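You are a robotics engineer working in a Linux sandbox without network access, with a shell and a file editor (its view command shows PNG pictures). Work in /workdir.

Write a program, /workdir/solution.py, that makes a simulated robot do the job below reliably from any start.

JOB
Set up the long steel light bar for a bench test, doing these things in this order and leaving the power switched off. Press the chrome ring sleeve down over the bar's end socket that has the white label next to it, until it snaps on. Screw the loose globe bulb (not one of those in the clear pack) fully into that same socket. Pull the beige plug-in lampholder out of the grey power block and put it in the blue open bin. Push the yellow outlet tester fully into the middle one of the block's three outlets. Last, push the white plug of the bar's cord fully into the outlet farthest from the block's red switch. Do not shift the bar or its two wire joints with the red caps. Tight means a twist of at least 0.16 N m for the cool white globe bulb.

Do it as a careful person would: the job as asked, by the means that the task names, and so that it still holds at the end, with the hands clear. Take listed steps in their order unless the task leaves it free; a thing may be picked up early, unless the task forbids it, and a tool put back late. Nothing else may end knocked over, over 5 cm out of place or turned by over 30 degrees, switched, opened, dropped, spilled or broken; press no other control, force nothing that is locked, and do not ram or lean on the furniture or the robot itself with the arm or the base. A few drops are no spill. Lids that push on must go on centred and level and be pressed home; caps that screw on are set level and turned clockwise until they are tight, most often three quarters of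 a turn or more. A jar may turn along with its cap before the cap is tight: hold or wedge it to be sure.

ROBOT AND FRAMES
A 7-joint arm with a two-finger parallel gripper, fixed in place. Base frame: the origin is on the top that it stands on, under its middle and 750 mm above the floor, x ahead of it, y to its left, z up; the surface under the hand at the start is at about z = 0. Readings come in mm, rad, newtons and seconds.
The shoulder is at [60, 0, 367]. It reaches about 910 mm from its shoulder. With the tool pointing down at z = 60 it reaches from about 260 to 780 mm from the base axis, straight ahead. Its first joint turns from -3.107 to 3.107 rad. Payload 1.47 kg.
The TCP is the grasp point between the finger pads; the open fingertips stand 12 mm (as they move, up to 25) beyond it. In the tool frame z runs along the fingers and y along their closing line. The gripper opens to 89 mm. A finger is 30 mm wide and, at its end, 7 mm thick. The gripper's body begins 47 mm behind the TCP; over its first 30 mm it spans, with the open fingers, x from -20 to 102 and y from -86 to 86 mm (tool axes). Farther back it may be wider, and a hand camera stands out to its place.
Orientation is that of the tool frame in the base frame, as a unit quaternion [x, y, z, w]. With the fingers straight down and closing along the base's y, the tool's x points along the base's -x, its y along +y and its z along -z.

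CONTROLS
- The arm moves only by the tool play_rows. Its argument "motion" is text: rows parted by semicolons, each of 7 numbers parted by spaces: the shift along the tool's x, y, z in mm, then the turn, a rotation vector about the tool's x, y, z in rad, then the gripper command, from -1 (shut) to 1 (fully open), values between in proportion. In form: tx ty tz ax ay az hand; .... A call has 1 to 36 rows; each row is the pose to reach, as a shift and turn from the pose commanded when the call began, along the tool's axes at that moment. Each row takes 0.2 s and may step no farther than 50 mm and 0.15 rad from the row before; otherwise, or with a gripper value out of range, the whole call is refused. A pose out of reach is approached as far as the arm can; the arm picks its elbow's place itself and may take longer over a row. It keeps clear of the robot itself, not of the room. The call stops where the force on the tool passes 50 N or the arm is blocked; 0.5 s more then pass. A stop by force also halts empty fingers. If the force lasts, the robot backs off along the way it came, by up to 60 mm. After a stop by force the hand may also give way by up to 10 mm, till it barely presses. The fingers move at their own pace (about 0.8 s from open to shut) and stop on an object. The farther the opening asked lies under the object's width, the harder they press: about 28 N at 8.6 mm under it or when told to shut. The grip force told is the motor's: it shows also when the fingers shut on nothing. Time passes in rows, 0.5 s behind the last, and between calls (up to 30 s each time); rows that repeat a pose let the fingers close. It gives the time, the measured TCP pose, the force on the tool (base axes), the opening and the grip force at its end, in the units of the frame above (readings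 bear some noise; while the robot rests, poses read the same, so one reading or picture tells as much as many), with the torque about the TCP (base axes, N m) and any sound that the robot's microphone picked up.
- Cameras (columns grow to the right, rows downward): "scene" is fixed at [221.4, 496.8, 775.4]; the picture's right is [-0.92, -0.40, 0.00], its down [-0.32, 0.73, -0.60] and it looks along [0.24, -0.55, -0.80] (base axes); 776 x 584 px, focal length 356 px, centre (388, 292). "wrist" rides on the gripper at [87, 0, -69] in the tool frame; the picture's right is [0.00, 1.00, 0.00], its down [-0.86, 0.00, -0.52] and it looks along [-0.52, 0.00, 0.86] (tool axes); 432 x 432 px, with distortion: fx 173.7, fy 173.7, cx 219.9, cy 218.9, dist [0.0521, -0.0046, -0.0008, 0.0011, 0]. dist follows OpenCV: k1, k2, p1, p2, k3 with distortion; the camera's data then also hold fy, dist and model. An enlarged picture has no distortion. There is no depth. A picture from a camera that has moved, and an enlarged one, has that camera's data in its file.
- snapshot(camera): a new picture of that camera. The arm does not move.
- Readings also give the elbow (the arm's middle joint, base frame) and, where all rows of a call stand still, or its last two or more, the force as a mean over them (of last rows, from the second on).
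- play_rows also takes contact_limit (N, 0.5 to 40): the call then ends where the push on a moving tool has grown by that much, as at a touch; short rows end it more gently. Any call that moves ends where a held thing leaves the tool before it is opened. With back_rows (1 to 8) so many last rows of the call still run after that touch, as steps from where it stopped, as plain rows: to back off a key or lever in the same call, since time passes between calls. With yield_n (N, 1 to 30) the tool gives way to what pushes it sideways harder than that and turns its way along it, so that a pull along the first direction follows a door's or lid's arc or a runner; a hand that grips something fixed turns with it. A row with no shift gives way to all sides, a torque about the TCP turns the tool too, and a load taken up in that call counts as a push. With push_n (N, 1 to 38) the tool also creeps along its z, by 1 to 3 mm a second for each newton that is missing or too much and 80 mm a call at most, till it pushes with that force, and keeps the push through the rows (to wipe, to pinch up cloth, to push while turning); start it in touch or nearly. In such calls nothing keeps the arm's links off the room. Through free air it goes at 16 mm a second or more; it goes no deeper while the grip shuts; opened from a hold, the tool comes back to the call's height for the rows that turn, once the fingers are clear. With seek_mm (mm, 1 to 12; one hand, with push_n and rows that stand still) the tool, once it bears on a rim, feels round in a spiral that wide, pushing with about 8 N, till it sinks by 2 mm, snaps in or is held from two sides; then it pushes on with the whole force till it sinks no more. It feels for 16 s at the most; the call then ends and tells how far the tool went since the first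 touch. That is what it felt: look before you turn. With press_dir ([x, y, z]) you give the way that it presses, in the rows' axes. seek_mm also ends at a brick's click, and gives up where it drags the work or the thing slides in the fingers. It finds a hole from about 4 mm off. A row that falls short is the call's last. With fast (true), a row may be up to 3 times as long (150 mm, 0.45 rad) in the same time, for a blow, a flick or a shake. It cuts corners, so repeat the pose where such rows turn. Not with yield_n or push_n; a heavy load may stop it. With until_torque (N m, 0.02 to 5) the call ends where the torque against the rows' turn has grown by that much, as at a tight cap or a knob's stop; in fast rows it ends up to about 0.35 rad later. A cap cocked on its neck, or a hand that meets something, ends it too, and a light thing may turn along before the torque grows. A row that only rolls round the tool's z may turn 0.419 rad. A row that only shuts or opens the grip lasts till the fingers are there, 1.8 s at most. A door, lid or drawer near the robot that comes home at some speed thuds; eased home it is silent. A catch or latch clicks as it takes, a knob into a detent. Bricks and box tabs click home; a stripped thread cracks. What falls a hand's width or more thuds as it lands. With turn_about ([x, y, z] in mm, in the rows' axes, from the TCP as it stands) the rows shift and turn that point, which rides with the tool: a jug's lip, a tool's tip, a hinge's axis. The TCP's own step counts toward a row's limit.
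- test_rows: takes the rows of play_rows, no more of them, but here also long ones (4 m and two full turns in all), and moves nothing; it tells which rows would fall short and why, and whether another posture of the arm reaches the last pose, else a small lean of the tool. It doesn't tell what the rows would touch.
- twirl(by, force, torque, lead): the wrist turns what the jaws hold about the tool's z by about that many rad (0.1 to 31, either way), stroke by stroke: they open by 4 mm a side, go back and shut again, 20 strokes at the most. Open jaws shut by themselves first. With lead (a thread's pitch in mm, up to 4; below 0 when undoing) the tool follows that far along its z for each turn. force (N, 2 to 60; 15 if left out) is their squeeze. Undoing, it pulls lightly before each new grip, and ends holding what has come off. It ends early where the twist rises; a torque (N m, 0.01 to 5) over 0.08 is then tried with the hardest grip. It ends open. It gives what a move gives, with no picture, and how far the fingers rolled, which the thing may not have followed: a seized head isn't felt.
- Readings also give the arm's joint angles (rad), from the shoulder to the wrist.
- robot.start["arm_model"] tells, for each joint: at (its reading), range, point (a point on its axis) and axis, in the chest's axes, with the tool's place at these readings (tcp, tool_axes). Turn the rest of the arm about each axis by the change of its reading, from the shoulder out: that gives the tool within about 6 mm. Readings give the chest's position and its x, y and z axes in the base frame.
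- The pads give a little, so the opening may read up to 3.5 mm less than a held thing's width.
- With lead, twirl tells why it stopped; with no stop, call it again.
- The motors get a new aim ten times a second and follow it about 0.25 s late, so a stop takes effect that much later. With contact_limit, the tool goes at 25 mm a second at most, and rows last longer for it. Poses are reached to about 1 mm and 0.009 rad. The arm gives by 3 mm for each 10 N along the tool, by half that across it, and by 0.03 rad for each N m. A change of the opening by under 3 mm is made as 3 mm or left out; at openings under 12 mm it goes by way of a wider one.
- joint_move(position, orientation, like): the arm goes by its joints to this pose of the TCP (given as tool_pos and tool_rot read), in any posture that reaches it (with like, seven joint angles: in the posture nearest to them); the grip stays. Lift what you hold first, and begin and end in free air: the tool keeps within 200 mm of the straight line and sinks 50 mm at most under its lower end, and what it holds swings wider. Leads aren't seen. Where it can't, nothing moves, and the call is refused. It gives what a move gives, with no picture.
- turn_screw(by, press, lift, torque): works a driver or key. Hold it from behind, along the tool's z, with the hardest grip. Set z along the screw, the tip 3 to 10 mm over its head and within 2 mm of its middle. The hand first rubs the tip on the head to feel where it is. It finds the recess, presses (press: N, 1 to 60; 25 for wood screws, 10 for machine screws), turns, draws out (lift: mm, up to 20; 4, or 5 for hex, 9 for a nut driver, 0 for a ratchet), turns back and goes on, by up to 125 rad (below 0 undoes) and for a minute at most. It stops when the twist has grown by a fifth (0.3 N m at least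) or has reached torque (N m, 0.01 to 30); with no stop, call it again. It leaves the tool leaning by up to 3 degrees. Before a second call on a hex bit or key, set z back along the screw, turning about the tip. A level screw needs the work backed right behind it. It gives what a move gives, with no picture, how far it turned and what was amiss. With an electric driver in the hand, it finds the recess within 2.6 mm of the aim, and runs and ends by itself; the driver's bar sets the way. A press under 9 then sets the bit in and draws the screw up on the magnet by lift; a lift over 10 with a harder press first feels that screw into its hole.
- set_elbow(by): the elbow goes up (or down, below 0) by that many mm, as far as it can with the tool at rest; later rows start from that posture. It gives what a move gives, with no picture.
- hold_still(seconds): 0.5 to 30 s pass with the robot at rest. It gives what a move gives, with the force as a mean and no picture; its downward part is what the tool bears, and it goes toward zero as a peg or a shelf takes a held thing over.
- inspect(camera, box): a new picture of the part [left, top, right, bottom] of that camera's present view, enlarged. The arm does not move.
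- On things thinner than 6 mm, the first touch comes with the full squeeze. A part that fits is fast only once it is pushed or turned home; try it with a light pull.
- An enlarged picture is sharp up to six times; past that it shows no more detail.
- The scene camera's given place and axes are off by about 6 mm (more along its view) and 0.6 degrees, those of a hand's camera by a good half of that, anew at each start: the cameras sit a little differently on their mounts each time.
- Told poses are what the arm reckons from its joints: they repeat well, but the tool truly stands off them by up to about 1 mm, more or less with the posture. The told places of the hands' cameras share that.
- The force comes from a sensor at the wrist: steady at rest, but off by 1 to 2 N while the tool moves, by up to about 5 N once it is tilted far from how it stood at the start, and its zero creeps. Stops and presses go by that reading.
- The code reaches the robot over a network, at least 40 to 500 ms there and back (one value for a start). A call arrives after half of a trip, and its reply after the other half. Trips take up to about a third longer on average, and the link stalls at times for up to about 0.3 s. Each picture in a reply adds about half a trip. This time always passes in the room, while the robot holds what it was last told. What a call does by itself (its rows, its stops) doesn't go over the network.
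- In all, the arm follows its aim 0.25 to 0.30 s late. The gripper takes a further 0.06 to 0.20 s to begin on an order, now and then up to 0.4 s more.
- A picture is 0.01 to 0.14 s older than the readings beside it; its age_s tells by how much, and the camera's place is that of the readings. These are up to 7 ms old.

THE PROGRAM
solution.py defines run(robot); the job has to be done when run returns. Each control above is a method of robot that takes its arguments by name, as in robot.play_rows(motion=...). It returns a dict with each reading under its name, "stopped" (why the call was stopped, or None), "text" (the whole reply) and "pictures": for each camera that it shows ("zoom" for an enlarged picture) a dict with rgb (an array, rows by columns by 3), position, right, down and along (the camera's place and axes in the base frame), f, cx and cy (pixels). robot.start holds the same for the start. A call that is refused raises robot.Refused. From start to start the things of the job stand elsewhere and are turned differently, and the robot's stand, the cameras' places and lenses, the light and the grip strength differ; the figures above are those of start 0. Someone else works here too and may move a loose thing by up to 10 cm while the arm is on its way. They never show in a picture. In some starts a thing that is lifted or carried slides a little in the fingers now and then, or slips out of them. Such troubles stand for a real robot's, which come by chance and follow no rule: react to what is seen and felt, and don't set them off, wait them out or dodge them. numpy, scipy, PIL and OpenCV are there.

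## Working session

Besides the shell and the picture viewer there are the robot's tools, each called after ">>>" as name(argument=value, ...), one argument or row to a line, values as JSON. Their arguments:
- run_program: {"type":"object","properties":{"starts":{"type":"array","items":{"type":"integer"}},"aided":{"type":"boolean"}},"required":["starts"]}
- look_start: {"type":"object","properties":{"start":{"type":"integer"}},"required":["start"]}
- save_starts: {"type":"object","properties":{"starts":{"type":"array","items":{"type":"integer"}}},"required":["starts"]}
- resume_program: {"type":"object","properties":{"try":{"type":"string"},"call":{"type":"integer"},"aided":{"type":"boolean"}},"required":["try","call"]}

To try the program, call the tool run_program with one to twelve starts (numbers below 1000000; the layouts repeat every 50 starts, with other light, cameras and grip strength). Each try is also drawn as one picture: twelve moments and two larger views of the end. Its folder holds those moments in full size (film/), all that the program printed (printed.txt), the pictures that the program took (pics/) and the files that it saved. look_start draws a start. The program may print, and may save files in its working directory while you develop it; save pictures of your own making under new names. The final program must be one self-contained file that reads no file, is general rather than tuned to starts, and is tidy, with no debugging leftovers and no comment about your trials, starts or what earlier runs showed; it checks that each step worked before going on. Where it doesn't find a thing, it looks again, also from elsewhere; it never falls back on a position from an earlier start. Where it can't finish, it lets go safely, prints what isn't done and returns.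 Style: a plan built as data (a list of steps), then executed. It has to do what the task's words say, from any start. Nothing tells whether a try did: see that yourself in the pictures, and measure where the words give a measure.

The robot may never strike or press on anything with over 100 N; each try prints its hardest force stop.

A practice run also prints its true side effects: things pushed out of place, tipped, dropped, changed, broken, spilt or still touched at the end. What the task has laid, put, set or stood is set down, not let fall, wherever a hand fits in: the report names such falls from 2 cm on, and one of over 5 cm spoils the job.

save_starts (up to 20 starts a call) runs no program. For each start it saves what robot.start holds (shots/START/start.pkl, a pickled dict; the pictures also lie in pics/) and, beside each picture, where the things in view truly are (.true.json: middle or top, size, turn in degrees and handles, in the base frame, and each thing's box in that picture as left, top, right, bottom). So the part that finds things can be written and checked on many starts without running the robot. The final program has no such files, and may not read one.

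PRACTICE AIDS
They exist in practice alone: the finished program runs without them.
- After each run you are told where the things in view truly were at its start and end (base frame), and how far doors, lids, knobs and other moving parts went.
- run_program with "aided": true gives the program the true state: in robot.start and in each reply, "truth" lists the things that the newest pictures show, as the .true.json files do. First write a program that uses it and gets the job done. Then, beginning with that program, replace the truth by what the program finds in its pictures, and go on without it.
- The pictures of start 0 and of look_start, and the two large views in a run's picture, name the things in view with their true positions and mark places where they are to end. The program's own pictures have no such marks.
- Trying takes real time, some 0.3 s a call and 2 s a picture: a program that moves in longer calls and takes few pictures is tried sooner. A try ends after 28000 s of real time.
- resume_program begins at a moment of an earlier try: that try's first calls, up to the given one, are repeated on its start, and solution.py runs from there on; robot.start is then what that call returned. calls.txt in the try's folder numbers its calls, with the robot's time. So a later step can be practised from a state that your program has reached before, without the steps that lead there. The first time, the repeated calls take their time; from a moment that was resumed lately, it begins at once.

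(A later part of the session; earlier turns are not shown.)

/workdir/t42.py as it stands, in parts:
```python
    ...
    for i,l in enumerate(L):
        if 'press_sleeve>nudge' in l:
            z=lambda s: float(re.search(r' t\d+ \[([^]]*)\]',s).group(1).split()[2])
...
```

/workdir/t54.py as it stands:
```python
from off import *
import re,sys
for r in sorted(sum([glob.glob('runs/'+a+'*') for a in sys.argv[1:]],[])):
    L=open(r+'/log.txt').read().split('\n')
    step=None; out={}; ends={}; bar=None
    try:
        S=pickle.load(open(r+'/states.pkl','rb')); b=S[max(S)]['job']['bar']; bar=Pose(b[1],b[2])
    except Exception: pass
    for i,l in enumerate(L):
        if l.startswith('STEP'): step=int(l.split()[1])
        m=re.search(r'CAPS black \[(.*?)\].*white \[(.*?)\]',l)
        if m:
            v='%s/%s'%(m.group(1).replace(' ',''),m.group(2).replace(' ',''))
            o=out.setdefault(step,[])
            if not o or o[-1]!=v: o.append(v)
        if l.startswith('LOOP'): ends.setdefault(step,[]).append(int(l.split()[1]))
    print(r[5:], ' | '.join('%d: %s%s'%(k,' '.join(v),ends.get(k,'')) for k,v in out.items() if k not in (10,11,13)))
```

>>> run_program(
  starts=[538,543,539,536,544,588],
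  aided=true,
)

```text
start 538: the program ran to its end; ended at 1052 s after 711 calls; force stops 0; side effects: none; picture: runs/105_start538/film.png
truly, at the start (base frame, mm): fourth lampholder middle [229.0, 153.0, 17.0], turned to 0.0 degrees (shut -2.0, open 2.0); plug-in lampholder middle [190.0, -345.0, 53.0], turned -90.0 degrees; parts bin top [396.0, -335.0, 4.0], turned 1.0 degrees; outlet tester middle [278.0, -141.0, 14.0], turned -107.0 degrees; middle bench outlet middle [190.0, -295.0, 31.0], turned -90.0 degrees; extension cord plug middle [21.0, 270.0, 8.0], turned -91.0 degrees; left bench outlet middle [190.0, -245.0, 31.0], turned -90.0 degrees; parts dish middle [540.0, -255.0, 21.0], turned -90.0 degrees; parts bin middle [396.0, -335.0, 38.0], turned 1.0 degrees; voltage pen button middle [288.0, -314.0, 20.0], slid to -0.0 (shut 0.0, open 2.0); voltage pen middle [285.0, -300.0, 9.0], turned 99.0 degrees; battery cap middle [274.0, -227.0, 10.0], turned 99.0 degrees; cool white globe bulb middle [390.0, 0.0, 50.0], turned -90.0 degrees; cardboard bulb tray middle [555.0, -515.0, 14.0], turned -90.0 degrees; power block switch middle [190.0, -442.0, 44.0], turned to -12.0 degrees (shut -12.0, open 12.0); cross screwdriver middle [295.0, -525.0, 15.0], turned -84.0 degrees
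truly, at the end (base frame, mm): plug-in lampholder middle [397.0, -334.0, 33.0], turned -30.0 degrees; parts bin top [396.0, -335.0, 4.0], turned 1.0 degrees; outlet tester middle [187.0, -295.0, 59.0], turned -90.0 degrees; middle bench outlet middle [190.0, -295.0, 31.0], turned -90.0 degrees; extension cord plug middle [189.0, -245.0, 49.0], turned -90.0 degrees; left bench outlet middle [190.0, -245.0, 31.0], turned -90.0 degrees; cool white globe bulb middle [224.0, 150.0, 66.0], turned -39.0 degrees; mounting crossbar middle [325.0, 159.0, 1.0], turned -111.0 degrees; chrome socket sleeve middle [224.0, 150.0, 33.0], turned -13.0 degrees; packed mirror middle [573.0, 307.0, 280.0], turned -90.0 degrees; battery cap middle [274.0, -227.0, 10.0], turned 99.0 degrees; insulation offcut middle [556.0, -238.0, 16.0], turned 108.0 degrees; parts dish middle [540.0, -255.0, 21.0], turned -90.0 degrees; insulation offcut middle [552.0, -265.0, 16.0], turned 108.0 degrees; voltage pen middle [285.0, -300.0, 9.0], turned 99.0 degrees; parts bin middle [396.0, -335.0, 38.0], turned 1.0 degrees
truly, parts that move: fourth lampholder turns from -2 (shut) to 2 (open) degrees: 0 at the start, -1.5 to 1.5 on the way, -1.5 at the end; voltage pen button slides from 0 (shut) to 2 (open) mm: -0 at the start, -0 to -0 on the way, -0 at the end; power block switch turns from -12 (shut) to 12 (open) degrees: -12 at the start, -12 to -12 on the way, -12 at the end; dimmer knob turns from -135 (shut) to 135 (open) degrees: 135 at the start, 135 to 135 on the way, 135 at the end; test button slides from 0 (shut) to 3 (open) mm: -0 at the start, -0 to -0 on the way, -0 at the end; reset button slides from 0 (shut) to 3 (open) mm: -0 at the start, -0 to -0 on the way, -0 at the end; third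 lampholder turns from -2 (shut) to 2 (open) degrees: 0 at the start, 0 to 0 on the way, 0 at the end; second lampholder turns from -2 (shut) to 2 (open) degrees: -0 at the start, -0 to -0 on the way, -0 at the end
While trying to press the sleeve onto the labelled socket: the sleeve did not snap on.
While trying to press the sleeve onto the labelled socket: the sleeve did not snap on.
The job is done.

start 543: the program ran to its end; ended at 850 s after 606 calls; force stops 0; side effects: none; picture: runs/105_start543/film.png
truly, at the start (base frame, mm): fourth lampholder middle [229.0, 153.0, 17.0], turned to 0.0 degrees (shut -2.0, open 2.0); plug-in lampholder middle [190.0, -345.0, 53.0], turned -90.0 degrees; parts bin top [417.0, -442.0, 4.0], turned -4.0 degrees; outlet tester middle [278.0, -141.0, 14.0], turned -107.0 degrees; middle bench outlet middle [190.0, -295.0, 31.0], turned -90.0 degrees; extension cord plug middle [21.0, 270.0, 8.0], turned -91.0 degrees; left bench outlet middle [190.0, -245.0, 31.0], turned -90.0 degrees; parts bin middle [417.0, -442.0, 38.0], turned -4.0 degrees; voltage pen button middle [288.0, -314.0, 20.0], slid to -0.0 (shut 0.0, open 2.0); voltage pen middle [285.0, -300.0, 9.0], turned 99.0 degrees; parts dish middle [540.0, -255.0, 21.0], turned -90.0 degrees; battery cap middle [274.0, -227.0, 10.0], turned 99.0 degrees; test button middle [200.0, -384.0, 42.0], slid to -0.0 (shut 0.0, open 3.0); power block switch middle [190.0, -442.0, 44.0], turned to -12.0 degrees (shut -12.0, open 12.0); cross screwdriver middle [295.0, -525.0, 15.0], turned -84.0 degrees; cardboard bulb tray middle [555.0, -515.0, 14.0], turned -90.0 degrees
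truly, at the end (base frame, mm): plug-in lampholder middle [420.0, -434.0, 33.0], turned -34.0 degrees; outlet tester middle [186.0, -295.0, 59.0], turned -90.0 degrees; middle bench outlet middle [190.0, -295.0, 31.0], turned -90.0 degrees; extension cord plug middle [190.0, -245.0, 49.0], turned -93.0 degrees; left bench outlet middle [190.0, -245.0, 31.0], turned -90.0 degrees; cool white globe bulb middle [228.0, 155.0, 66.0], turned -40.0 degrees; mounting crossbar middle [325.0, 159.0, 1.0], turned -111.0 degrees; chrome socket sleeve middle [228.0, 155.0, 33.0], turned -62.0 degrees; packed mirror middle [573.0, 307.0, 280.0], turned -90.0 degrees; battery cap middle [274.0, -227.0, 10.0], turned 99.0 degrees; insulation offcut middle [556.0, -238.0, 16.0], turned 108.0 degrees; parts dish middle [540.0, -255.0, 21.0], turned -90.0 degrees; insulation offcut middle [522.0, -270.0, 16.0], turned 108.0 degrees; insulation offcut middle [552.0, -265.0, 16.0], turned 108.0 degrees; voltage pen middle [285.0, -300.0, 9.0], turned 99.0 degrees; extension cord middle [112.0, 166.0, 14.0]
truly, parts that move: fourth lampholder turns from -2 (shut) to 2 (open) degrees: 0 at the start, 0 to 0.4 on the way, 0.2 at the end; voltage pen button slides from 0 (shut) to 2 (open) mm: -0 at the start, -0 to -0 on the way, -0 at the end; test button slides from 0 (shut) to 3 (open) mm: -0 at the start, -0 to -0 on the way, -0 at the end; power block switch turns from -12 (shut) to 12 (open) degrees: -12 at the start, -12 to -12 on the way, -12 at the end; dimmer knob turns from -135 (shut) to 135 (open) degrees: 135 at the start, 135 to 135 on the way, 135 at the end; reset button slides from 0 (shut) to 3 (open) mm: -0 at the start, -0 to -0 on the way, -0 at the end; third lampholder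 turns from -2 (shut) to 2 (open) degrees: 0 at the start, 0 to 0 on the way, 0 at the end; desk lamp shade turns from 0 (shut) to 30 (open) degrees: -0 at the start, -0 to -0 on the way, -0 at the end
The job is done.

start 539: the program ran to its end; ended at 751 s after 550 calls; force stops 0; side effects: none; picture: runs/105_start539/film.png
truly, at the start (base frame, mm): fourth lampholder middle [279.0, 253.0, 17.0], turned to 0.0 degrees (shut -2.0, open 2.0); plug-in lampholder middle [240.0, -245.0, 53.0], turned -90.0 degrees; parts bin top [462.0, -414.0, 4.0], turned 161.0 degrees; outlet tester middle [328.0, -41.0, 14.0], turned -107.0 degrees; middle bench outlet middle [240.0, -195.0, 31.0], turned -90.0 degrees; extension cord plug middle [71.0, 370.0, 8.0], turned -91.0 degrees; left bench outlet middle [240.0, -145.0, 31.0], turned -90.0 degrees; cool white globe bulb middle [440.0, 100.0, 50.0], turned -90.0 degrees; packed mirror middle [623.0, 407.0, 280.0], turned -90.0 degrees; mounting crossbar middle [375.0, 259.0, 1.0], turned -111.0 degrees; chrome socket sleeve middle [448.0, 327.0, 11.0], turned -90.0 degrees; parts dish middle [590.0, -155.0, 21.0], turned -90.0 degrees; battery cap middle [325.0, -127.0, 10.0], turned 99.0 degrees
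truly, at the end (base frame, mm): plug-in lampholder middle [463.0, -417.0, 33.0], turned -49.0 degrees; parts bin top [462.0, -414.0, 4.0], turned 161.0 degrees; outlet tester middle [237.0, -195.0, 59.0], turned -90.0 degrees; middle bench outlet middle [240.0, -195.0, 31.0], turned -90.0 degrees; extension cord plug middle [239.0, -145.0, 49.0], turned -90.0 degrees; left bench outlet middle [240.0, -145.0, 31.0], turned -90.0 degrees; battery cap middle [325.0, -127.0, 10.0], turned 99.0 degrees; voltage pen middle [335.0, -200.0, 9.0], turned 99.0 degrees; insulation offcut middle [580.0, -140.0, 16.0], turned 108.0 degrees; cool white globe bulb middle [281.0, 254.0, 66.0], turned -84.0 degrees; insulation offcut middle [572.0, -170.0, 16.0], turned 108.0 degrees; parts dish middle [590.0, -155.0, 21.0], turned -90.0 degrees; insulation offcut middle [606.0, -138.0, 16.0], turned 108.0 degrees; chrome socket sleeve middle [281.0, 254.0, 33.0], turned -91.0 degrees; insulation offcut middle [602.0, -165.0, 16.0], turned 108.0 degrees; mounting crossbar middle [375.0, 259.0, 1.0], turned -111.0 degrees
truly, parts that move: fourth lampholder turns from -2 (shut) to 2 (open) degrees: 0 at the start, -0.2 to 0 on the way, -0.2 at the end; voltage pen button slides from 0 (shut) to 2 (open) mm: -0 at the start, -0 to -0 on the way, -0 at the end; third lampholder turns from -2 (shut) to 2 (open) degrees: 0 at the start, 0 to 0 on the way, 0 at the end; desk lamp shade turns from 0 (shut) to 30 (open) degrees: -0 at the start, -0 to -0 on the way, -0 at the end; second lampholder turns from -2 (shut) to 2 (open) degrees: 0 at the start, 0 to 0 on the way, 0 at the end; test button slides from 0 (shut) to 3 (open) mm: -0 at the start, -0 to -0 on the way, -0 at the end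; reset button slides from 0 (shut) to 3 (open) mm: -0 at the start, -0 to -0 on the way, -0 at the end; power block switch turns from -12 (shut) to 12 (open) degrees: -12 at the start, -12 to -12 on the way, -12 at the end
The job is done.

start 536: the program ran to its end; ended at 807 s after 502 calls; force stops 0; side effects: none; picture: runs/105_start536/film.png
truly, at the start (base frame, mm): fourth lampholder middle [279.0, 603.0, 17.0], turned to 0.0 degrees (shut -2.0, open 2.0); plug-in lampholder middle [240.0, 105.0, 53.0], turned -90.0 degrees; parts bin top [431.0, 142.0, 4.0], turned -2.0 degrees; outlet tester middle [329.0, 309.0, 14.0], turned -107.0 degrees; middle bench outlet middle [240.0, 155.0, 31.0], turned -90.0 degrees; extension cord plug middle [71.0, 720.0, 8.0], turned -91.0 degrees; left bench outlet middle [240.0, 205.0, 31.0], turned -90.0 degrees; extension cord middle [169.0, 652.0, 5.0]; split cord end middle [188.0, 688.0, 2.0], turned -90.0 degrees; neutral cord tail middle [181.0, 735.0, 3.0]
truly, at the end (base frame, mm): plug-in lampholder middle [432.0, 186.0, 21.0], turned -143.0 degrees; parts bin top [431.0, 142.0, 4.0], turned -2.0 degrees; outlet tester middle [236.0, 155.0, 59.0], turned -90.0 degrees; middle bench outlet middle [240.0, 155.0, 31.0], turned -90.0 degrees; extension cord plug middle [240.0, 205.0, 49.0], turned -91.0 degrees; left bench outlet middle [240.0, 205.0, 31.0], turned -90.0 degrees; power block switch middle [240.0, 8.0, 44.0], turned to -12.0 degrees (shut -12.0, open 12.0); cross screwdriver middle [345.0, -75.0, 15.0], turned -84.0 degrees; dimmer knob middle [240.0, -63.0, 47.0], turned to 135.0 degrees (shut -135.0, open 135.0); test button middle [250.0, 66.0, 42.0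], slid to -0.0 (shut 0.0, open 3.0); reset button middle [230.0, 66.0, 42.0], slid to -0.0 (shut 0.0, open 3.0); parts bin middle [431.0, 142.0, 38.0], turned -2.0 degrees; voltage pen middle [335.0, 150.0, 9.0], turned 99.0 degrees; glass cleaner trigger middle [564.0, -324.0, 275.0], turned to -0.0 degrees (shut 0.0, open 20.0); cardboard bulb tray middle [605.0, -65.0, 14.0], turned -90.0 degrees; insulating tape middle [250.0, -172.0, 10.0], turned -90.0 degrees
truly, parts that move: fourth lampholder turns from -2 (shut) to 2 (open) degrees: 0 at the start, 0 to 0.9 on the way, 0.8 at the end; third lampholder turns from -2 (shut) to 2 (open) degrees: 0 at the start, 0 to 0 on the way, 0 at the end; reset button slides from 0 (shut) to 3 (open) mm: -0 at the start, -0 to -0 on the way, -0 at the end; power block switch turns from -12 (shut) to 12 (open) degrees: -12 at the start, -12 to -12 on the way, -12 at the end; dimmer knob turns from -135 (shut) to 135 (open) degrees: 135 at the start, 135 to 135 on the way, 135 at the end; test button slides from 0 (shut) to 3 (open) mm: -0 at the start, -0 to -0 on the way, -0 at the end; glass cleaner trigger turns from 0 (shut) to 20 (open) degrees: -0 at the start, -0 to -0 on the way, -0 at the end; voltage pen button slides from 0 (shut) to 2 (open) mm: -0 at the start, -0 to -0 on the way, -0 at the end
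The job is done.

start 544: the program ran to its end; ended at 88 s after 58 calls; force stops 0; side effects: none; picture: runs/105_start544/film.png
truly, at the start (base frame, mm): fourth lampholder middle [279.0, 153.0, 17.0], turned to 0.0 degrees (shut -2.0, open 2.0); plug-in lampholder middle [240.0, -345.0, 53.0], turned -90.0 degrees; parts bin top [439.0, -314.0, 4.0], turned -175.0 degrees; outlet tester middle [328.0, -141.0, 14.0], turned -107.0 degrees; middle bench outlet middle [240.0, -295.0, 31.0], turned -90.0 degrees; extension cord plug middle [71.0, 270.0, 8.0], turned -91.0 degrees; left bench outlet middle [240.0, -245.0, 31.0], turned -90.0 degrees; parts bin middle [439.0, -314.0, 38.0], turned -175.0 degrees; voltage pen middle [335.0, -300.0, 9.0], turned 99.0 degrees; battery cap middle [324.0, -227.0, 10.0], turned 99.0 degrees; test button middle [250.0, -384.0, 42.0], slid to -0.0 (shut 0.0, open 3.0); reset button middle [230.0, -384.0, 42.0], slid to -0.0 (shut 0.0, open 3.0); power block switch middle [240.0, -442.0, 44.0], turned to -12.0 degrees (shut -12.0, open 12.0); parts dish middle [590.0, -255.0, 21.0], turned -90.0 degrees; cross screwdriver middle [345.0, -525.0, 15.0], turned -84.0 degrees; dimmer knob middle [240.0, -513.0, 47.0], turned to 135.0 degrees (shut -135.0, open 135.0)
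truly, at the end (base frame, mm): fourth lampholder middle [279.0, 153.0, 17.0], turned to 0.0 degrees (shut -2.0, open 2.0); plug-in lampholder middle [240.0, -345.0, 53.0], turned -90.0 degrees; parts bin top [439.0, -314.0, 4.0], turned -175.0 degrees; outlet tester middle [328.0, -141.0, 14.0], turned -107.0 degrees; middle bench outlet middle [240.0, -295.0, 31.0], turned -90.0 degrees; extension cord plug middle [71.0, 270.0, 8.0], turned -91.0 degrees; left bench outlet middle [240.0, -245.0, 31.0], turned -90.0 degrees; battery cap middle [324.0, -227.0, 10.0], turned 99.0 degrees; cool white globe bulb middle [440.0, 0.0, 50.0], turned -90.0 degrees; voltage pen middle [335.0, -300.0, 9.0], turned 99.0 degrees; voltage pen button middle [338.0, -314.0, 20.0], slid to -0.0 (shut 0.0, open 2.0); parts bin middle [439.0, -314.0, 38.0], turned -175.0 degrees; insulation offcut middle [580.0, -240.0, 16.0], turned 108.0 degrees; insulation offcut middle [572.0, -270.0, 16.0], turned 108.0 degrees; parts dish middle [590.0, -255.0, 21.0], turned -90.0 degrees; mounting crossbar middle [375.0, 159.0, 1.0], turned -111.0 degrees
truly, parts that move: fourth lampholder turns from -2 (shut) to 2 (open) degrees: 0 at the start, 0 to 0 on the way, 0 at the end; test button slides from 0 (shut) to 3 (open) mm: -0 at the start, -0 to -0 on the way, -0 at the end; reset button slides from 0 (shut) to 3 (open) mm: -0 at the start, -0 to -0 on the way, -0 at the end; power block switch turns from -12 (shut) to 12 (open) degrees: -12 at the start, -12 to -12 on the way, -12 at the end; dimmer knob turns from -135 (shut) to 135 (open) degrees: 135 at the start, 135 to 135 on the way, 135 at the end; third lampholder turns from -2 (shut) to 2 (open) degrees: 0 at the start, 0 to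 0 on the way, 0 at the end; voltage pen button slides from 0 (shut) to 2 (open) mm: -0 at the start, -0 to -0 on the way, -0 at the end
While trying to find the bin, the tester and the bulb: the arm fell short of a pose.
While trying to find the bin, the tester and the bulb: the arm fell short of a pose.
Not done: find the bin, the tester and the bulb; press the sleeve onto the labelled socket; set the bulb in that socket; screw the bulb tight; move the lampholder from the block to the bin; push the tester into the middle outlet; note where the red caps lie; make room round the plug; bring the plug across the bar; pay out slack cord; draw the cord halfway; pay out more cord; push the plug into the outlet farthest from the switch; ease the slack cord back; leave the red caps where they were; take the hand away

start 588: the program ran to its end; ended at 979 s after 674 calls; force stops 0; side effects: none; picture: runs/105_start588/film.png
truly, at the start (base frame, mm): fourth lampholder middle [229.0, 153.0, 17.0], turned to 0.0 degrees (shut -2.0, open 2.0); plug-in lampholder middle [190.0, -345.0, 53.0], turned -90.0 degrees; parts bin top [396.0, -335.0, 4.0], turned 1.0 degrees; outlet tester middle [278.0, -141.0, 14.0], turned -107.0 degrees; middle bench outlet middle [190.0, -295.0, 31.0], turned -90.0 degrees; extension cord plug middle [21.0, 270.0, 8.0], turned -91.0 degrees; left bench outlet middle [190.0, -245.0, 31.0], turned -90.0 degrees; packed mirror middle [573.0, 307.0, 280.0], turned -90.0 degrees; desk lamp shade middle [332.0, 506.0, 403.0], turned to -0.0 degrees (shut 0.0, open 30.0); cool white globe bulb middle [390.0, 0.0, 50.0], turned -90.0 degrees; chrome socket sleeve middle [398.0, 227.0, 11.0], turned -90.0 degrees;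 mounting crossbar middle [325.0, 159.0, 1.0], turned -111.0 degrees; desk lamp button middle [327.0, 529.0, 463.0], slid to -0.0 (shut 0.0, open 4.0); black lead middle [201.0, 312.0, 34.0]; third lampholder middle [214.0, 297.0, 17.0], turned to 0.0 degrees (shut -2.0, open 2.0); white lead middle [194.0, 316.0, 30.0]
truly, at the end (base frame, mm): plug-in lampholder middle [396.0, -328.0, 33.0], turned -29.0 degrees; parts bin top [396.0, -335.0, 4.0], turned 1.0 degrees; outlet tester middle [186.0, -295.0, 59.0], turned -90.0 degrees; middle bench outlet middle [190.0, -295.0, 31.0], turned -90.0 degrees; extension cord plug middle [190.0, -245.0, 49.0], turned -91.0 degrees; left bench outlet middle [190.0, -245.0, 31.0], turned -90.0 degrees; cool white globe bulb middle [229.0, 155.0, 66.0], turned -95.0 degrees; mounting crossbar middle [325.0, 159.0, 1.0], turned -111.0 degrees; chrome socket sleeve middle [229.0, 155.0, 33.0], turned -55.0 degrees; packed mirror middle [573.0, 307.0, 280.0], turned -90.0 degrees; battery cap middle [274.0, -227.0, 10.0], turned 99.0 degrees; insulation offcut middle [556.0, -238.0, 16.0], turned 108.0 degrees; parts dish middle [540.0, -255.0, 21.0], turned -90.0 degrees; insulation offcut middle [522.0, -270.0, 16.0], turned 108.0 degrees; insulation offcut middle [552.0, -265.0, 16.0], turned 108.0 degrees; extension cord middle [117.0, 157.0, 15.0]
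truly, parts that move: fourth lampholder turns from -2 (shut) to 2 (open) degrees: 0 at the start, -0.2 to 0 on the way, -0.2 at the end; desk lamp shade turns from 0 (shut) to 30 (open) degrees: -0 at the start, -0 to -0 on the way, -0 at the end; desk lamp button slides from 0 (shut) to 4 (open) mm: -0 at the start, -0 to -0 on the way, -0 at the end; third lampholder turns from -2 (shut) to 2 (open) degrees: 0 at the start, 0 to 0 on the way, 0 at the end; second lampholder turns from -2 (shut) to 2 (open) degrees: 0 at the start, 0 to 0 on the way, -0 at the end; test button slides from 0 (shut) to 3 (open) mm: -0 at the start, -0 to -0 on the way, -0 at the end; power block switch turns from -12 (shut) to 12 (open) degrees: -12 at the start, -12 to -12 on the way, -12 at the end; dimmer knob turns from -135 (shut) to 135 (open) degrees: 135 at the start, 135 to 135 on the way, 135 at the end
While trying to push the tester into the middle outlet: the tester slipped out of the fingers.
The job is done.
```

```bash
cd /workdir; tail -32 runs/105_start544/log.txt | cut -c1-330; python t54.py 105
```

```text
#37 joint find_loose_things>find>examine>look_at>go>approach>travel t49 [ 409.4 -283.3  265.8] F [ 0.1 -0.2  0.8] M [0.06, 0.05, 0.01] w 88.8 q [-0.67, -0.22, -0.01, 2.71, -0.01, 0.1, 0.01] 
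#38 pic 11 find_loose_things>find>examine>zoom
   SEE BIN 0.68 [ 439.7 -315.9   75. ] yaw 6 up [0.0, 0.0, 1.0] TRUE [([439.0, -314.0, 38.0], -175.0, 0)]
#39 joint find_loose_things>find>lookouts>look_at>go>approach>travel t51 [ 338.8 -142.5  212.8] F [ 0.  -0.2  0.2] M [0.03, 0.0, 0.01] w 88.8 q [-0.47, -0.54, 0.06, 3.0, -0.46, 0.4, 0.98] 
#40 pic 12 find_loose_things>find>wide
   SEE TESTER 0.43 [ 327.2 -140.3   13.5] yaw 163 up [0.0, 0.0, 1.0] TRUE [([328.0, -141.0, 14.0], -107.0, 90)]
   slow search 6
#41 joint find_loose_things>find>examine>look_at>go>approach>travel t59 [ 339.3 -142.4  262.7] F [ 0.  -0.4  0.3] M [0.06, 0.01, 0.01] w 88.8 q [-0.38, -0.7, 0.01, 2.94, -0.36, 0.63, 0.89] 
#42 joint find_loose_things>find>examine>look_at>go>approach>travel t61 [ 342.  -115.9  231.5] F [0.1 0.1 0.7] M [-0.01, 0.04, 0.0] w 88.8 q [-0.4, -0.64, -0.02, 2.98, 0.1, 0.54, 0.17] 
#43 joint find_loose_things>find>examine>look_at>go>approach>travel t62 [ 342.2 -111.8  210.4] F [ 0.2 -0.1  0.7] M [0.01, 0.08, 0.02] w 88.8 q [-0.44, -0.56, -0.01, 3.02, 0.6, 0.45, -0.6] 
#44 joint find_loose_things>find>examine>look_at>go>approach>travel t64 [ 327.8 -125.3  186.9] F [ 0.3 -0.1  0.7] M [0.0, 0.08, 0.02] w 88.8 q [-0.47, -0.5, -0.03, 3.05, 1.05, 0.36, -1.31] 
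#45 joint_move REFUSED it found no way there; nothing moved find_loose_things>find>examine>look_at>go>approach>travel [-0.500263251343047, -0.4319084673178154, -0.04394543326883971, 3.0970546488697006, 1.5340919742463943, 0.27112725285186934, -2.052392733703605]
#46 play_ find_loose_things>find>examine>look_at>go>approach>travel>line t66 [ 315.1 -131.   177.2] F [-0.1  0.2  0.9] M [-0.05, 0.05, -0.01] w 88.8 q [-0.65, -0.48, 0.16, 3.07, 1.26, 0.4, -1.56] ["out of reach, approached as far as the arm can: row 2 (row 2: the arm would meet the robot's body; short by 17.0 mm and 0.07 rad)"]
PRINT While trying to find the bin, the tester and the bulb: the arm fell short of a pose.
#47 joint find_loose_things>find>examine>look_at>go>approach>travel t67 [ 339.4 -186.2  200.9] F [-0.2  0.3  0.6] M [-0.04, 0.02, -0.01] w 88.8 q [-0.65, -0.39, 0.09, 2.94, 0.83, 0.3, -1.03] 
#48 joint find_loose_things>find>examine>look_at>go>approach>travel t68 [ 372.5 -242.9  231.9] F [ 0.  -0.2  0.8] M [0.05, 0.05, 0.01] w 88.8 q [-0.66, -0.29, 0.03, 2.82, 0.41, 0.2, -0.51] 
#49 joint find_loose_things>find>examine>look_at>go>approach>travel t70 [ 411.3 -292.8  265.5] F [0.1 0.2 0.6] M [0.01, 0.03, -0.01] w 88.8 q [-0.7, -0.19, 0.0, 2.69, 0.02, 0.1, -0.01] 
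#50 pic 13 find_loose_things>find>examine>zoom
   SEE BIN 0.64 [ 440.  -316.2   75. ] yaw 6 up [0.0, 0.0, 1.0] TRUE [([439.0, -314.0, 38.0], -175.0, 0)]
#51 joint find_loose_things>find>lookouts>look_at>go>approach>travel t72 [ 338.9 -142.4  212.7] F [-0.1 -0.5  0.8] M [0.11, 0.01, 0.02] w 88.8 q [-0.47, -0.54, 0.06, 3.0, -0.46, 0.4, 0.98] 
#52 pic 14 find_loose_things>find>wide
   SEE TESTER 0.45 [ 327.1 -140.2   13.5] yaw 163 up [0.0, 0.0, 1.0] TRUE [([328.0, -141.0, 14.0], -107.0, 90)]
   slow search 7
#53 joint find_loose_things>find>examine>look_at>go>approach>travel t81 [ 339.4 -142.6  262.6] F [-0.1 -0.1  0.1] M [0.02, -0.01, 0.0] w 88.8 q [-0.38, -0.7, 0.0, 2.94, -0.36, 0.63, 0.88] 
#54 joint find_loose_things>find>examine>look_at>go>approach>travel t82 [ 342.2 -115.6  231.9] F [0.  0.1 0.5] M [-0.01, 0.01, 0.0] w 88.8 q [-0.4, -0.64, -0.02, 2.98, 0.1, 0.54, 0.16] 
#55 joint find_loose_things>find>examine>look_at>go>approach>travel t84 [ 342.4 -111.8  210.9] F [-0.3  0.1  0.8] M [-0.03, 0.02, -0.01] w 88.8 q [-0.44, -0.56, -0.01, 3.02, 0.6, 0.45, -0.59] 
#56 joint find_loose_things>find>examine>look_at>go>approach>travel t86 [ 327.7 -126.3  186.7] F [0.1 0.3 0.7] M [-0.05, 0.06, -0.01] w 88.8 q [-0.47, -0.49, -0.04, 3.05, 1.06, 0.36, -1.32] 
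#57 joint_move REFUSED it found no way there; nothing moved find_loose_things>find>examine>look_at>go>approach>travel [-0.500197177735976, -0.43234700426400635, -0.0439865251826747, 3.0974017965409626, 1.5337186273881773, 0.27111307651565975, -2.0520499026961256]
#58 play_ find_loose_things>find>examine>look_at>go>approach>travel>line t88 [ 314.3 -130.8  176.4] F [-0.1  0.3  0.6] M [-0.04, 0.05, -0.02] w 88.8 q [-0.65, -0.48, 0.15, 3.07, 1.28, 0.4, -1.59] ["out of reach, approached as far as the arm can: row 2 (row 2: the arm would meet the robot's body; short by 17.0 mm and 0.07 rad)"]
PRINT While trying to find the bin, the tester and the bulb: the arm fell short of a pose.
PRINT Not done: find the bin, the tester and the bulb; press the sleeve onto the labelled socket; set the bulb in that socket; screw the bulb tight; move the lampholder from the block to the bin; push the tester into the middle outlet; note where the red caps lie; make room round the plug; bring the plug across the bar; pay out 
CPU 16.387085447
105_start536 9: 1,1/0,0 | 12: 2,4/3,4 2,4/3,6[233, 311, 355] | 14: 2,3/3,7 2,3/4,10 2,0/4,12[231, 291, 387] | 16: 0,-4/1,9 | 17: 0,-4/1,9
105_start538 9: 0,1/0,0 | 12: 0,1/-2,0 0,5/-2,0 0,5/-1,2[240, 319, 331, 379] | 14: 0,5/0,7 0,4/2,11 1,4/2,14 2,3/2,16[275, 292, 319, 370] | 16: 0,-2/0,13 0,-3/-2,10 | 17: 0,-3/-2,10
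105_start539 9: 1,1/0,0 | 12: 1,0/3,0[226, 324, 366] | 14: 1,0/3,0 1,0/5,9 2,-1/4,11[260, 355, 357] | 16: 2,-3/3,10 2,-3/2,9 1,-3/3,7 | 17: 1,-3/3,7
105_start543 9: 0,1/0,0 | 12: 0,2/1,2[235, 317, 333] | 14: 0,2/1,2 0,2/2,8 0,2/3,11 1,2/3,14[264, 303, 331, 368] | 16: 2,-1/2,12 0,-4/-2,9 | 17: 0,-4/-2,9
105_start544 
105_start588 9: 1,1/0,0 | 12: 1,3/2,3[236, 317, 349] | 14: 1,3/2,3 1,3/3,8 1,3/4,12 2,3/4,15[266, 305, 335, 377] | 16: 2,0/3,14 2,-1/1,13 | 17: 2,-1/1,13
```

```bash
cd /workdir; grep -h "out of reach\|REFUSED" runs/105_start5{38,43,88}/log.txt | cut -c1-420 | sed -E 's/ M \[[^]]*\]//'; echo; awk '/^STEP 4/,/^STEP 5/' runs/105_start538/log.txt | sed -E 's/ M \[[^]]*\]//; s/press_sleeve>//' | grep -v "joint\|SEE\| pic" | sed -n '8,70p' | cut -c1-200
```

```text
#43 joint_move REFUSED it found no way there; nothing moved find_loose_things>find>examine>look_at>go>approach>travel [-1.270363012343039, -0.4244433758948444, 0.0739509558527294, 3.05905, 1.2167144343535863, 0.30938998750290153, -2.4388142479574295]

#77 play_ line_up>line t99 [229.5 153.5  91. ] F [-0.3  0.1  0. ] w 49.6 q [0.72, -0.1, 0.02, 3.09, 0.03, 0.16, 0.01] 
   HELD sleeve world error of new held [1.2 0.2 0. ] tilt 0 
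#79 play_ line_up>settle>line t101 [229.3 152.9  80.6] F [-0.3  0.   0.2] w 49.6 q [0.72, -0.03, 0.02, 3.08, 0.04, 0.09, 0.01] 
#80 play_ sink_into>slide_over>settle>line t101 [229.3 152.8  80.7] F [-0.3  0.1  0.1] w 49.6 q [0.72, -0.03, 0.02, 3.08, 0.04, 0.09, 0.01] 
#81 play_ sink_into>touch_down>line t105 [229.3 153.   55.6] F [-1.  -0.6  1.1] w 49.6 q [0.7, 0.15, 0.04, 3.05, 0.06, -0.06, -0.0] ["stopped in row 15: the force on the tool changed by as much as was
#82 play_ line t106 [229.2 152.9 105.6] F [-0.2  0.2 -0.3] w 49.6 q [0.79, -0.21, -0.08, 3.1, -0.05, 0.25, 0.07] 
#83 play_ nudge t107 [232.  154.2  37.2] F [ 2.  -2.6 22. ] w 48.8 q [0.72, 0.28, 0.0, 3.02, -0.01, -0.18, 0.04] 
#84 play_ line t108 [230.  153.7  37.2] F [ 1.4  0.6 -0.1] w 48.8 q [0.73, 0.28, 0.0, 3.03, -0.0, -0.17, 0.05] 
PRINT While trying to press the sleeve onto the labelled socket: the sleeve did not snap on.
#85 play_ recover>line t110 [229.3 154.4 121. ] F [-0.3  0.1 -0.2] w 48.8 q [0.84, -0.31, -0.15, 3.1, -0.13, 0.35, 0.13] 
#91 play_ recover>lay>lay>set_down>line t120 [ 388.3 -133.8   53.1] F [-0.5  0.2 -0.1] w 48.8 q [-0.36, 0.34, -0.02, 2.64, 0.03, 0.16, -1.11] 
#92 play_ recover>lay>lay>set_down>touch_down>line t124 [ 388.6 -133.    23.3] F [-0.3 -0.2  0.2] w 48.8 q [-0.37, 0.46, -0.01, 2.61, 0.03, 0.07, -1.11] ["stopped in row 16: the force on the tool chan
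#93 play_ recover>lay>lay>set_down>let_go>grip t126 [ 388.1 -134.3   23.3] F [-0.2  0.1  0.1] w 65.9 q [-0.38, 0.46, -0.0, 2.61, 0.03, 0.07, -1.11] 
#94 play_ recover>lay>lay>set_down>let_go>line t127 [ 387.4 -135.1   73.2] F [-0.1  0.1  0.1] w 65.9 q [-0.37, 0.26, -0.02, 2.66, 0.02, 0.22, -1.11] 
#95 play_ recover>lay>lay>set_down>let_go>line t128 [ 387.1 -135.2  133.4] F [-0.4  0.   0.1] w 65.9 q [-0.36, 0.04, -0.03, 2.67, 0.0, 0.44, -1.09] 
#105 play_ fetch>pick>grip t140 [ 383.4 -138.2  143.3] F [-0.3  0.2  0. ] w 65.9 q [-0.48, -0.0, 0.07, 2.68, 0.01, 0.47, -0.41] 
#107 play_ fetch>pick>line t141 [ 383.9 -138.6   82.5] F [-0.4  0.1  0.4] w 65.9 q [-0.4, 0.22, -0.0, 2.67, 0.02, 0.25, -0.42] 
#109 play_ fetch>pick>settle>line t142 [ 382.6 -138.8   82.8] F [-0.5  0.   0.3] w 65.9 q [-0.4, 0.22, -0.0, 2.67, 0.02, 0.25, -0.42] 
#110 play_ fetch>pick>line t144 [ 383.  -139.    33.1] F [-0.6  0.2  0.1] w 65.9 q [-0.41, 0.42, 0.0, 2.63, 0.02, 0.09, -0.43] 
#111 play_ fetch>pick>grip t146 [ 383.  -139.    33.2] F [-0.2  0.2  0.1] w 49.6 q [-0.41, 0.42, 0.0, 2.63, 0.02, 0.09, -0.43] 
#112 play_ lift>line t148 [ 382.1 -138.7  103. ] F [-0.4  0.2 -0.1] w 49.6 q [-0.4, 0.14, -0.01, 2.68, 0.01, 0.32, -0.42] 
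#118 play_ line_up>line t156 [228.  152.3  91.8] F [-0.5  0.1 -0.2] w 49.6 q [0.73, -0.11, 0.02, 3.1, 0.02, 0.16, 0.02] 
   HELD sleeve world error of new held [ 0.2  0.8 -0.6] tilt 0 
#120 play_ line_up>settle>line t158 [227.8 152.3  81.4] F [-0.2  0.1  0. ] w 49.6 q [0.73, -0.04, 0.02, 3.09, 0.02, 0.09, 0.02] 
#121 play_ sink_into>slide_over>settle>line t159 [227.7 152.2  81.5] F [-0.5  0.1  0. ] w 49.6 q [0.73, -0.04, 0.02, 3.09, 0.02, 0.09, 0.02] 
#122 play_ sink_into>touch_down>line t162 [227.6 152.4  55.8] F [-0.8 -0.5  0.2] w 49.6 q [0.72, 0.14, 0.02, 3.06, 0.03, -0.07, 0.02] ["stopped in row 15: the force on the tool changed by as much as w
#123 play_ line t164 [227.4 152.3 105.6] F [-0.5  0.2 -0.2] w 49.6 q [0.72, -0.22, 0.03, 3.1, 0.03, 0.25, 0.02] 
#124 play_ nudge t165 [230.4 154.4  31.3] F [-0.4 -0.1 19.8] w 48.8 q [0.72, 0.32, 0.02, 3.01, 0.03, -0.2, 0.01] 
#125 play_ line t166 [228.3 152.9  31.5] F [-0.4  2.6  1.2] w 48.8 q [0.72, 0.32, 0.02, 3.02, 0.03, -0.2, 0.01] 
PRINT While trying to press the sleeve onto the labelled socket: the sleeve did not snap on.
#126 play_ recover>line t168 [228.6 152.1 121.6] F [-0.2  0.1  0. ] w 48.8 q [0.8, -0.32, -0.09, 3.1, -0.08, 0.36, 0.08] 
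#132 play_ recover>lay>lay>set_down>line t179 [ 389.1 -133.5   52.8] F [-0.3 -0.1  0.2] w 48.8 q [-0.38, 0.34, -0.01, 2.64, 0.0, 0.16, -0.91] 
#133 play_ recover>lay>lay>set_down>touch_down>line t183 [ 389.1 -133.4   23.3] F [-0.5  0.   0.2] w 48.8 q [-0.38, 0.46, -0.0, 2.61, 0.0, 0.08, -0.91] ["stopped in row 16: the force on the tool chang
#134 play_ recover>lay>lay>set_down>let_go>grip t184 [ 389.2 -133.4   23.2] F [-0.4  0.   0.2] w 65.6 q [-0.38, 0.46, -0.0, 2.61, 0.0, 0.08, -0.91] 
#135 play_ recover>lay>lay>set_down>let_go>line t185 [ 388.6 -133.3   72.9] F [-0.5  0.   0. ] w 65.6 q [-0.38, 0.26, -0.0, 2.65, 0.0, 0.23, -0.91] 
#136 play_ recover>lay>lay>set_down>let_go>line t186 [ 389.  -132.8  133.4] F [-0.5  0.1  0. ] w 65.6 q [-0.38, 0.04, -0.01, 2.67, -0.0, 0.44, -0.91] 
#148 play_ fetch>pick>grip t201 [ 382.8 -139.6  142.7] F [-0.5  0.   0. ] w 65.6 q [-0.46, 0.0, 0.05, 2.67, 0.0, 0.47, -0.41] 
#150 play_ fetch>pick>line t202 [ 383.5 -138.9   82.8] F [-0.5  0.3 -0.2] w 65.6 q [-0.45, 0.22, 0.04, 2.67, -0.03, 0.26, -0.39] 
#152 play_ fetch>pick>settle>line t203 [ 383.2 -139.9   83.1] F [-0.6  0.3  0.1] w 65.6 q [-0.45, 0.22, 0.04, 2.67, -0.03, 0.26, -0.39] 
#153 play_ fetch>pick>line t205 [ 382.2 -140.3   33.4] F [-0.5  0.1  0. ] w 65.6 q [-0.43, 0.42, 0.01, 2.63, -0.04, 0.09, -0.38] 
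#154 play_ fetch>pick>grip t207 [ 382.3 -140.    33.5] F [-0.5  0.   0.2] w 49.6 q [-0.43, 0.42, 0.01, 2.63, -0.04, 0.09, -0.38] 
#155 play_ lift>line t208 [ 382.1 -139.9  103.8] F [-0.7  0.2 -0.2] w 49.6 q [-0.46, 0.14, 0.04, 2.68, -0.01, 0.33, -0.4] 
#159 play_ line_up>line t215 [224.3 149.7  91.3] F [-0.5  0.2  0.1] w 49.6 q [0.71, -0.12, 0.03, 3.11, 0.0, 0.16, 0.04] 
   HELD sleeve world error of new held [0.5 0.3 0.2] tilt 0 
#161 play_ line_up>settle>line t216 [224.8 150.5  81.6] F [-0.6  0.1  0.2] w 49.6 q [0.7, -0.05, 0.04, 3.1, -0.02, 0.09, 0.06] 
#162 play_ sink_into>touch_down>line t220 [224.2 149.5  55.1] F [-0.5 -0.1 -2.7] w 49.6 q [0.78, 0.15, -0.09, 3.07, -0.15, -0.08, 0.15] ['heard: snap', "stopped in row 15: the force on the tool change
#163 play_ let_go>grip t221 [224.5 150.4  55.8] F [-0.8 -0.1  0.4] w 65.6 q [0.78, 0.14, -0.09, 3.07, -0.15, -0.07, 0.15] 
#164 play_ let_go>line t223 [224.7 150.5 106.6] F [-0.6 -0.1  0.1] w 65.6 q [0.61, -0.24, 0.2, 3.11, 0.17, 0.26, -0.06] 
#165 play_ let_go>line t224 [249.8 167.1 167.2] F [-0.3  0.1  0.1] w 65.6 q [0.58, -0.45, 0.18, 2.99, 0.13, 0.6, -0.06] 
STEP 5 set the bulb in that socket after call 165
```

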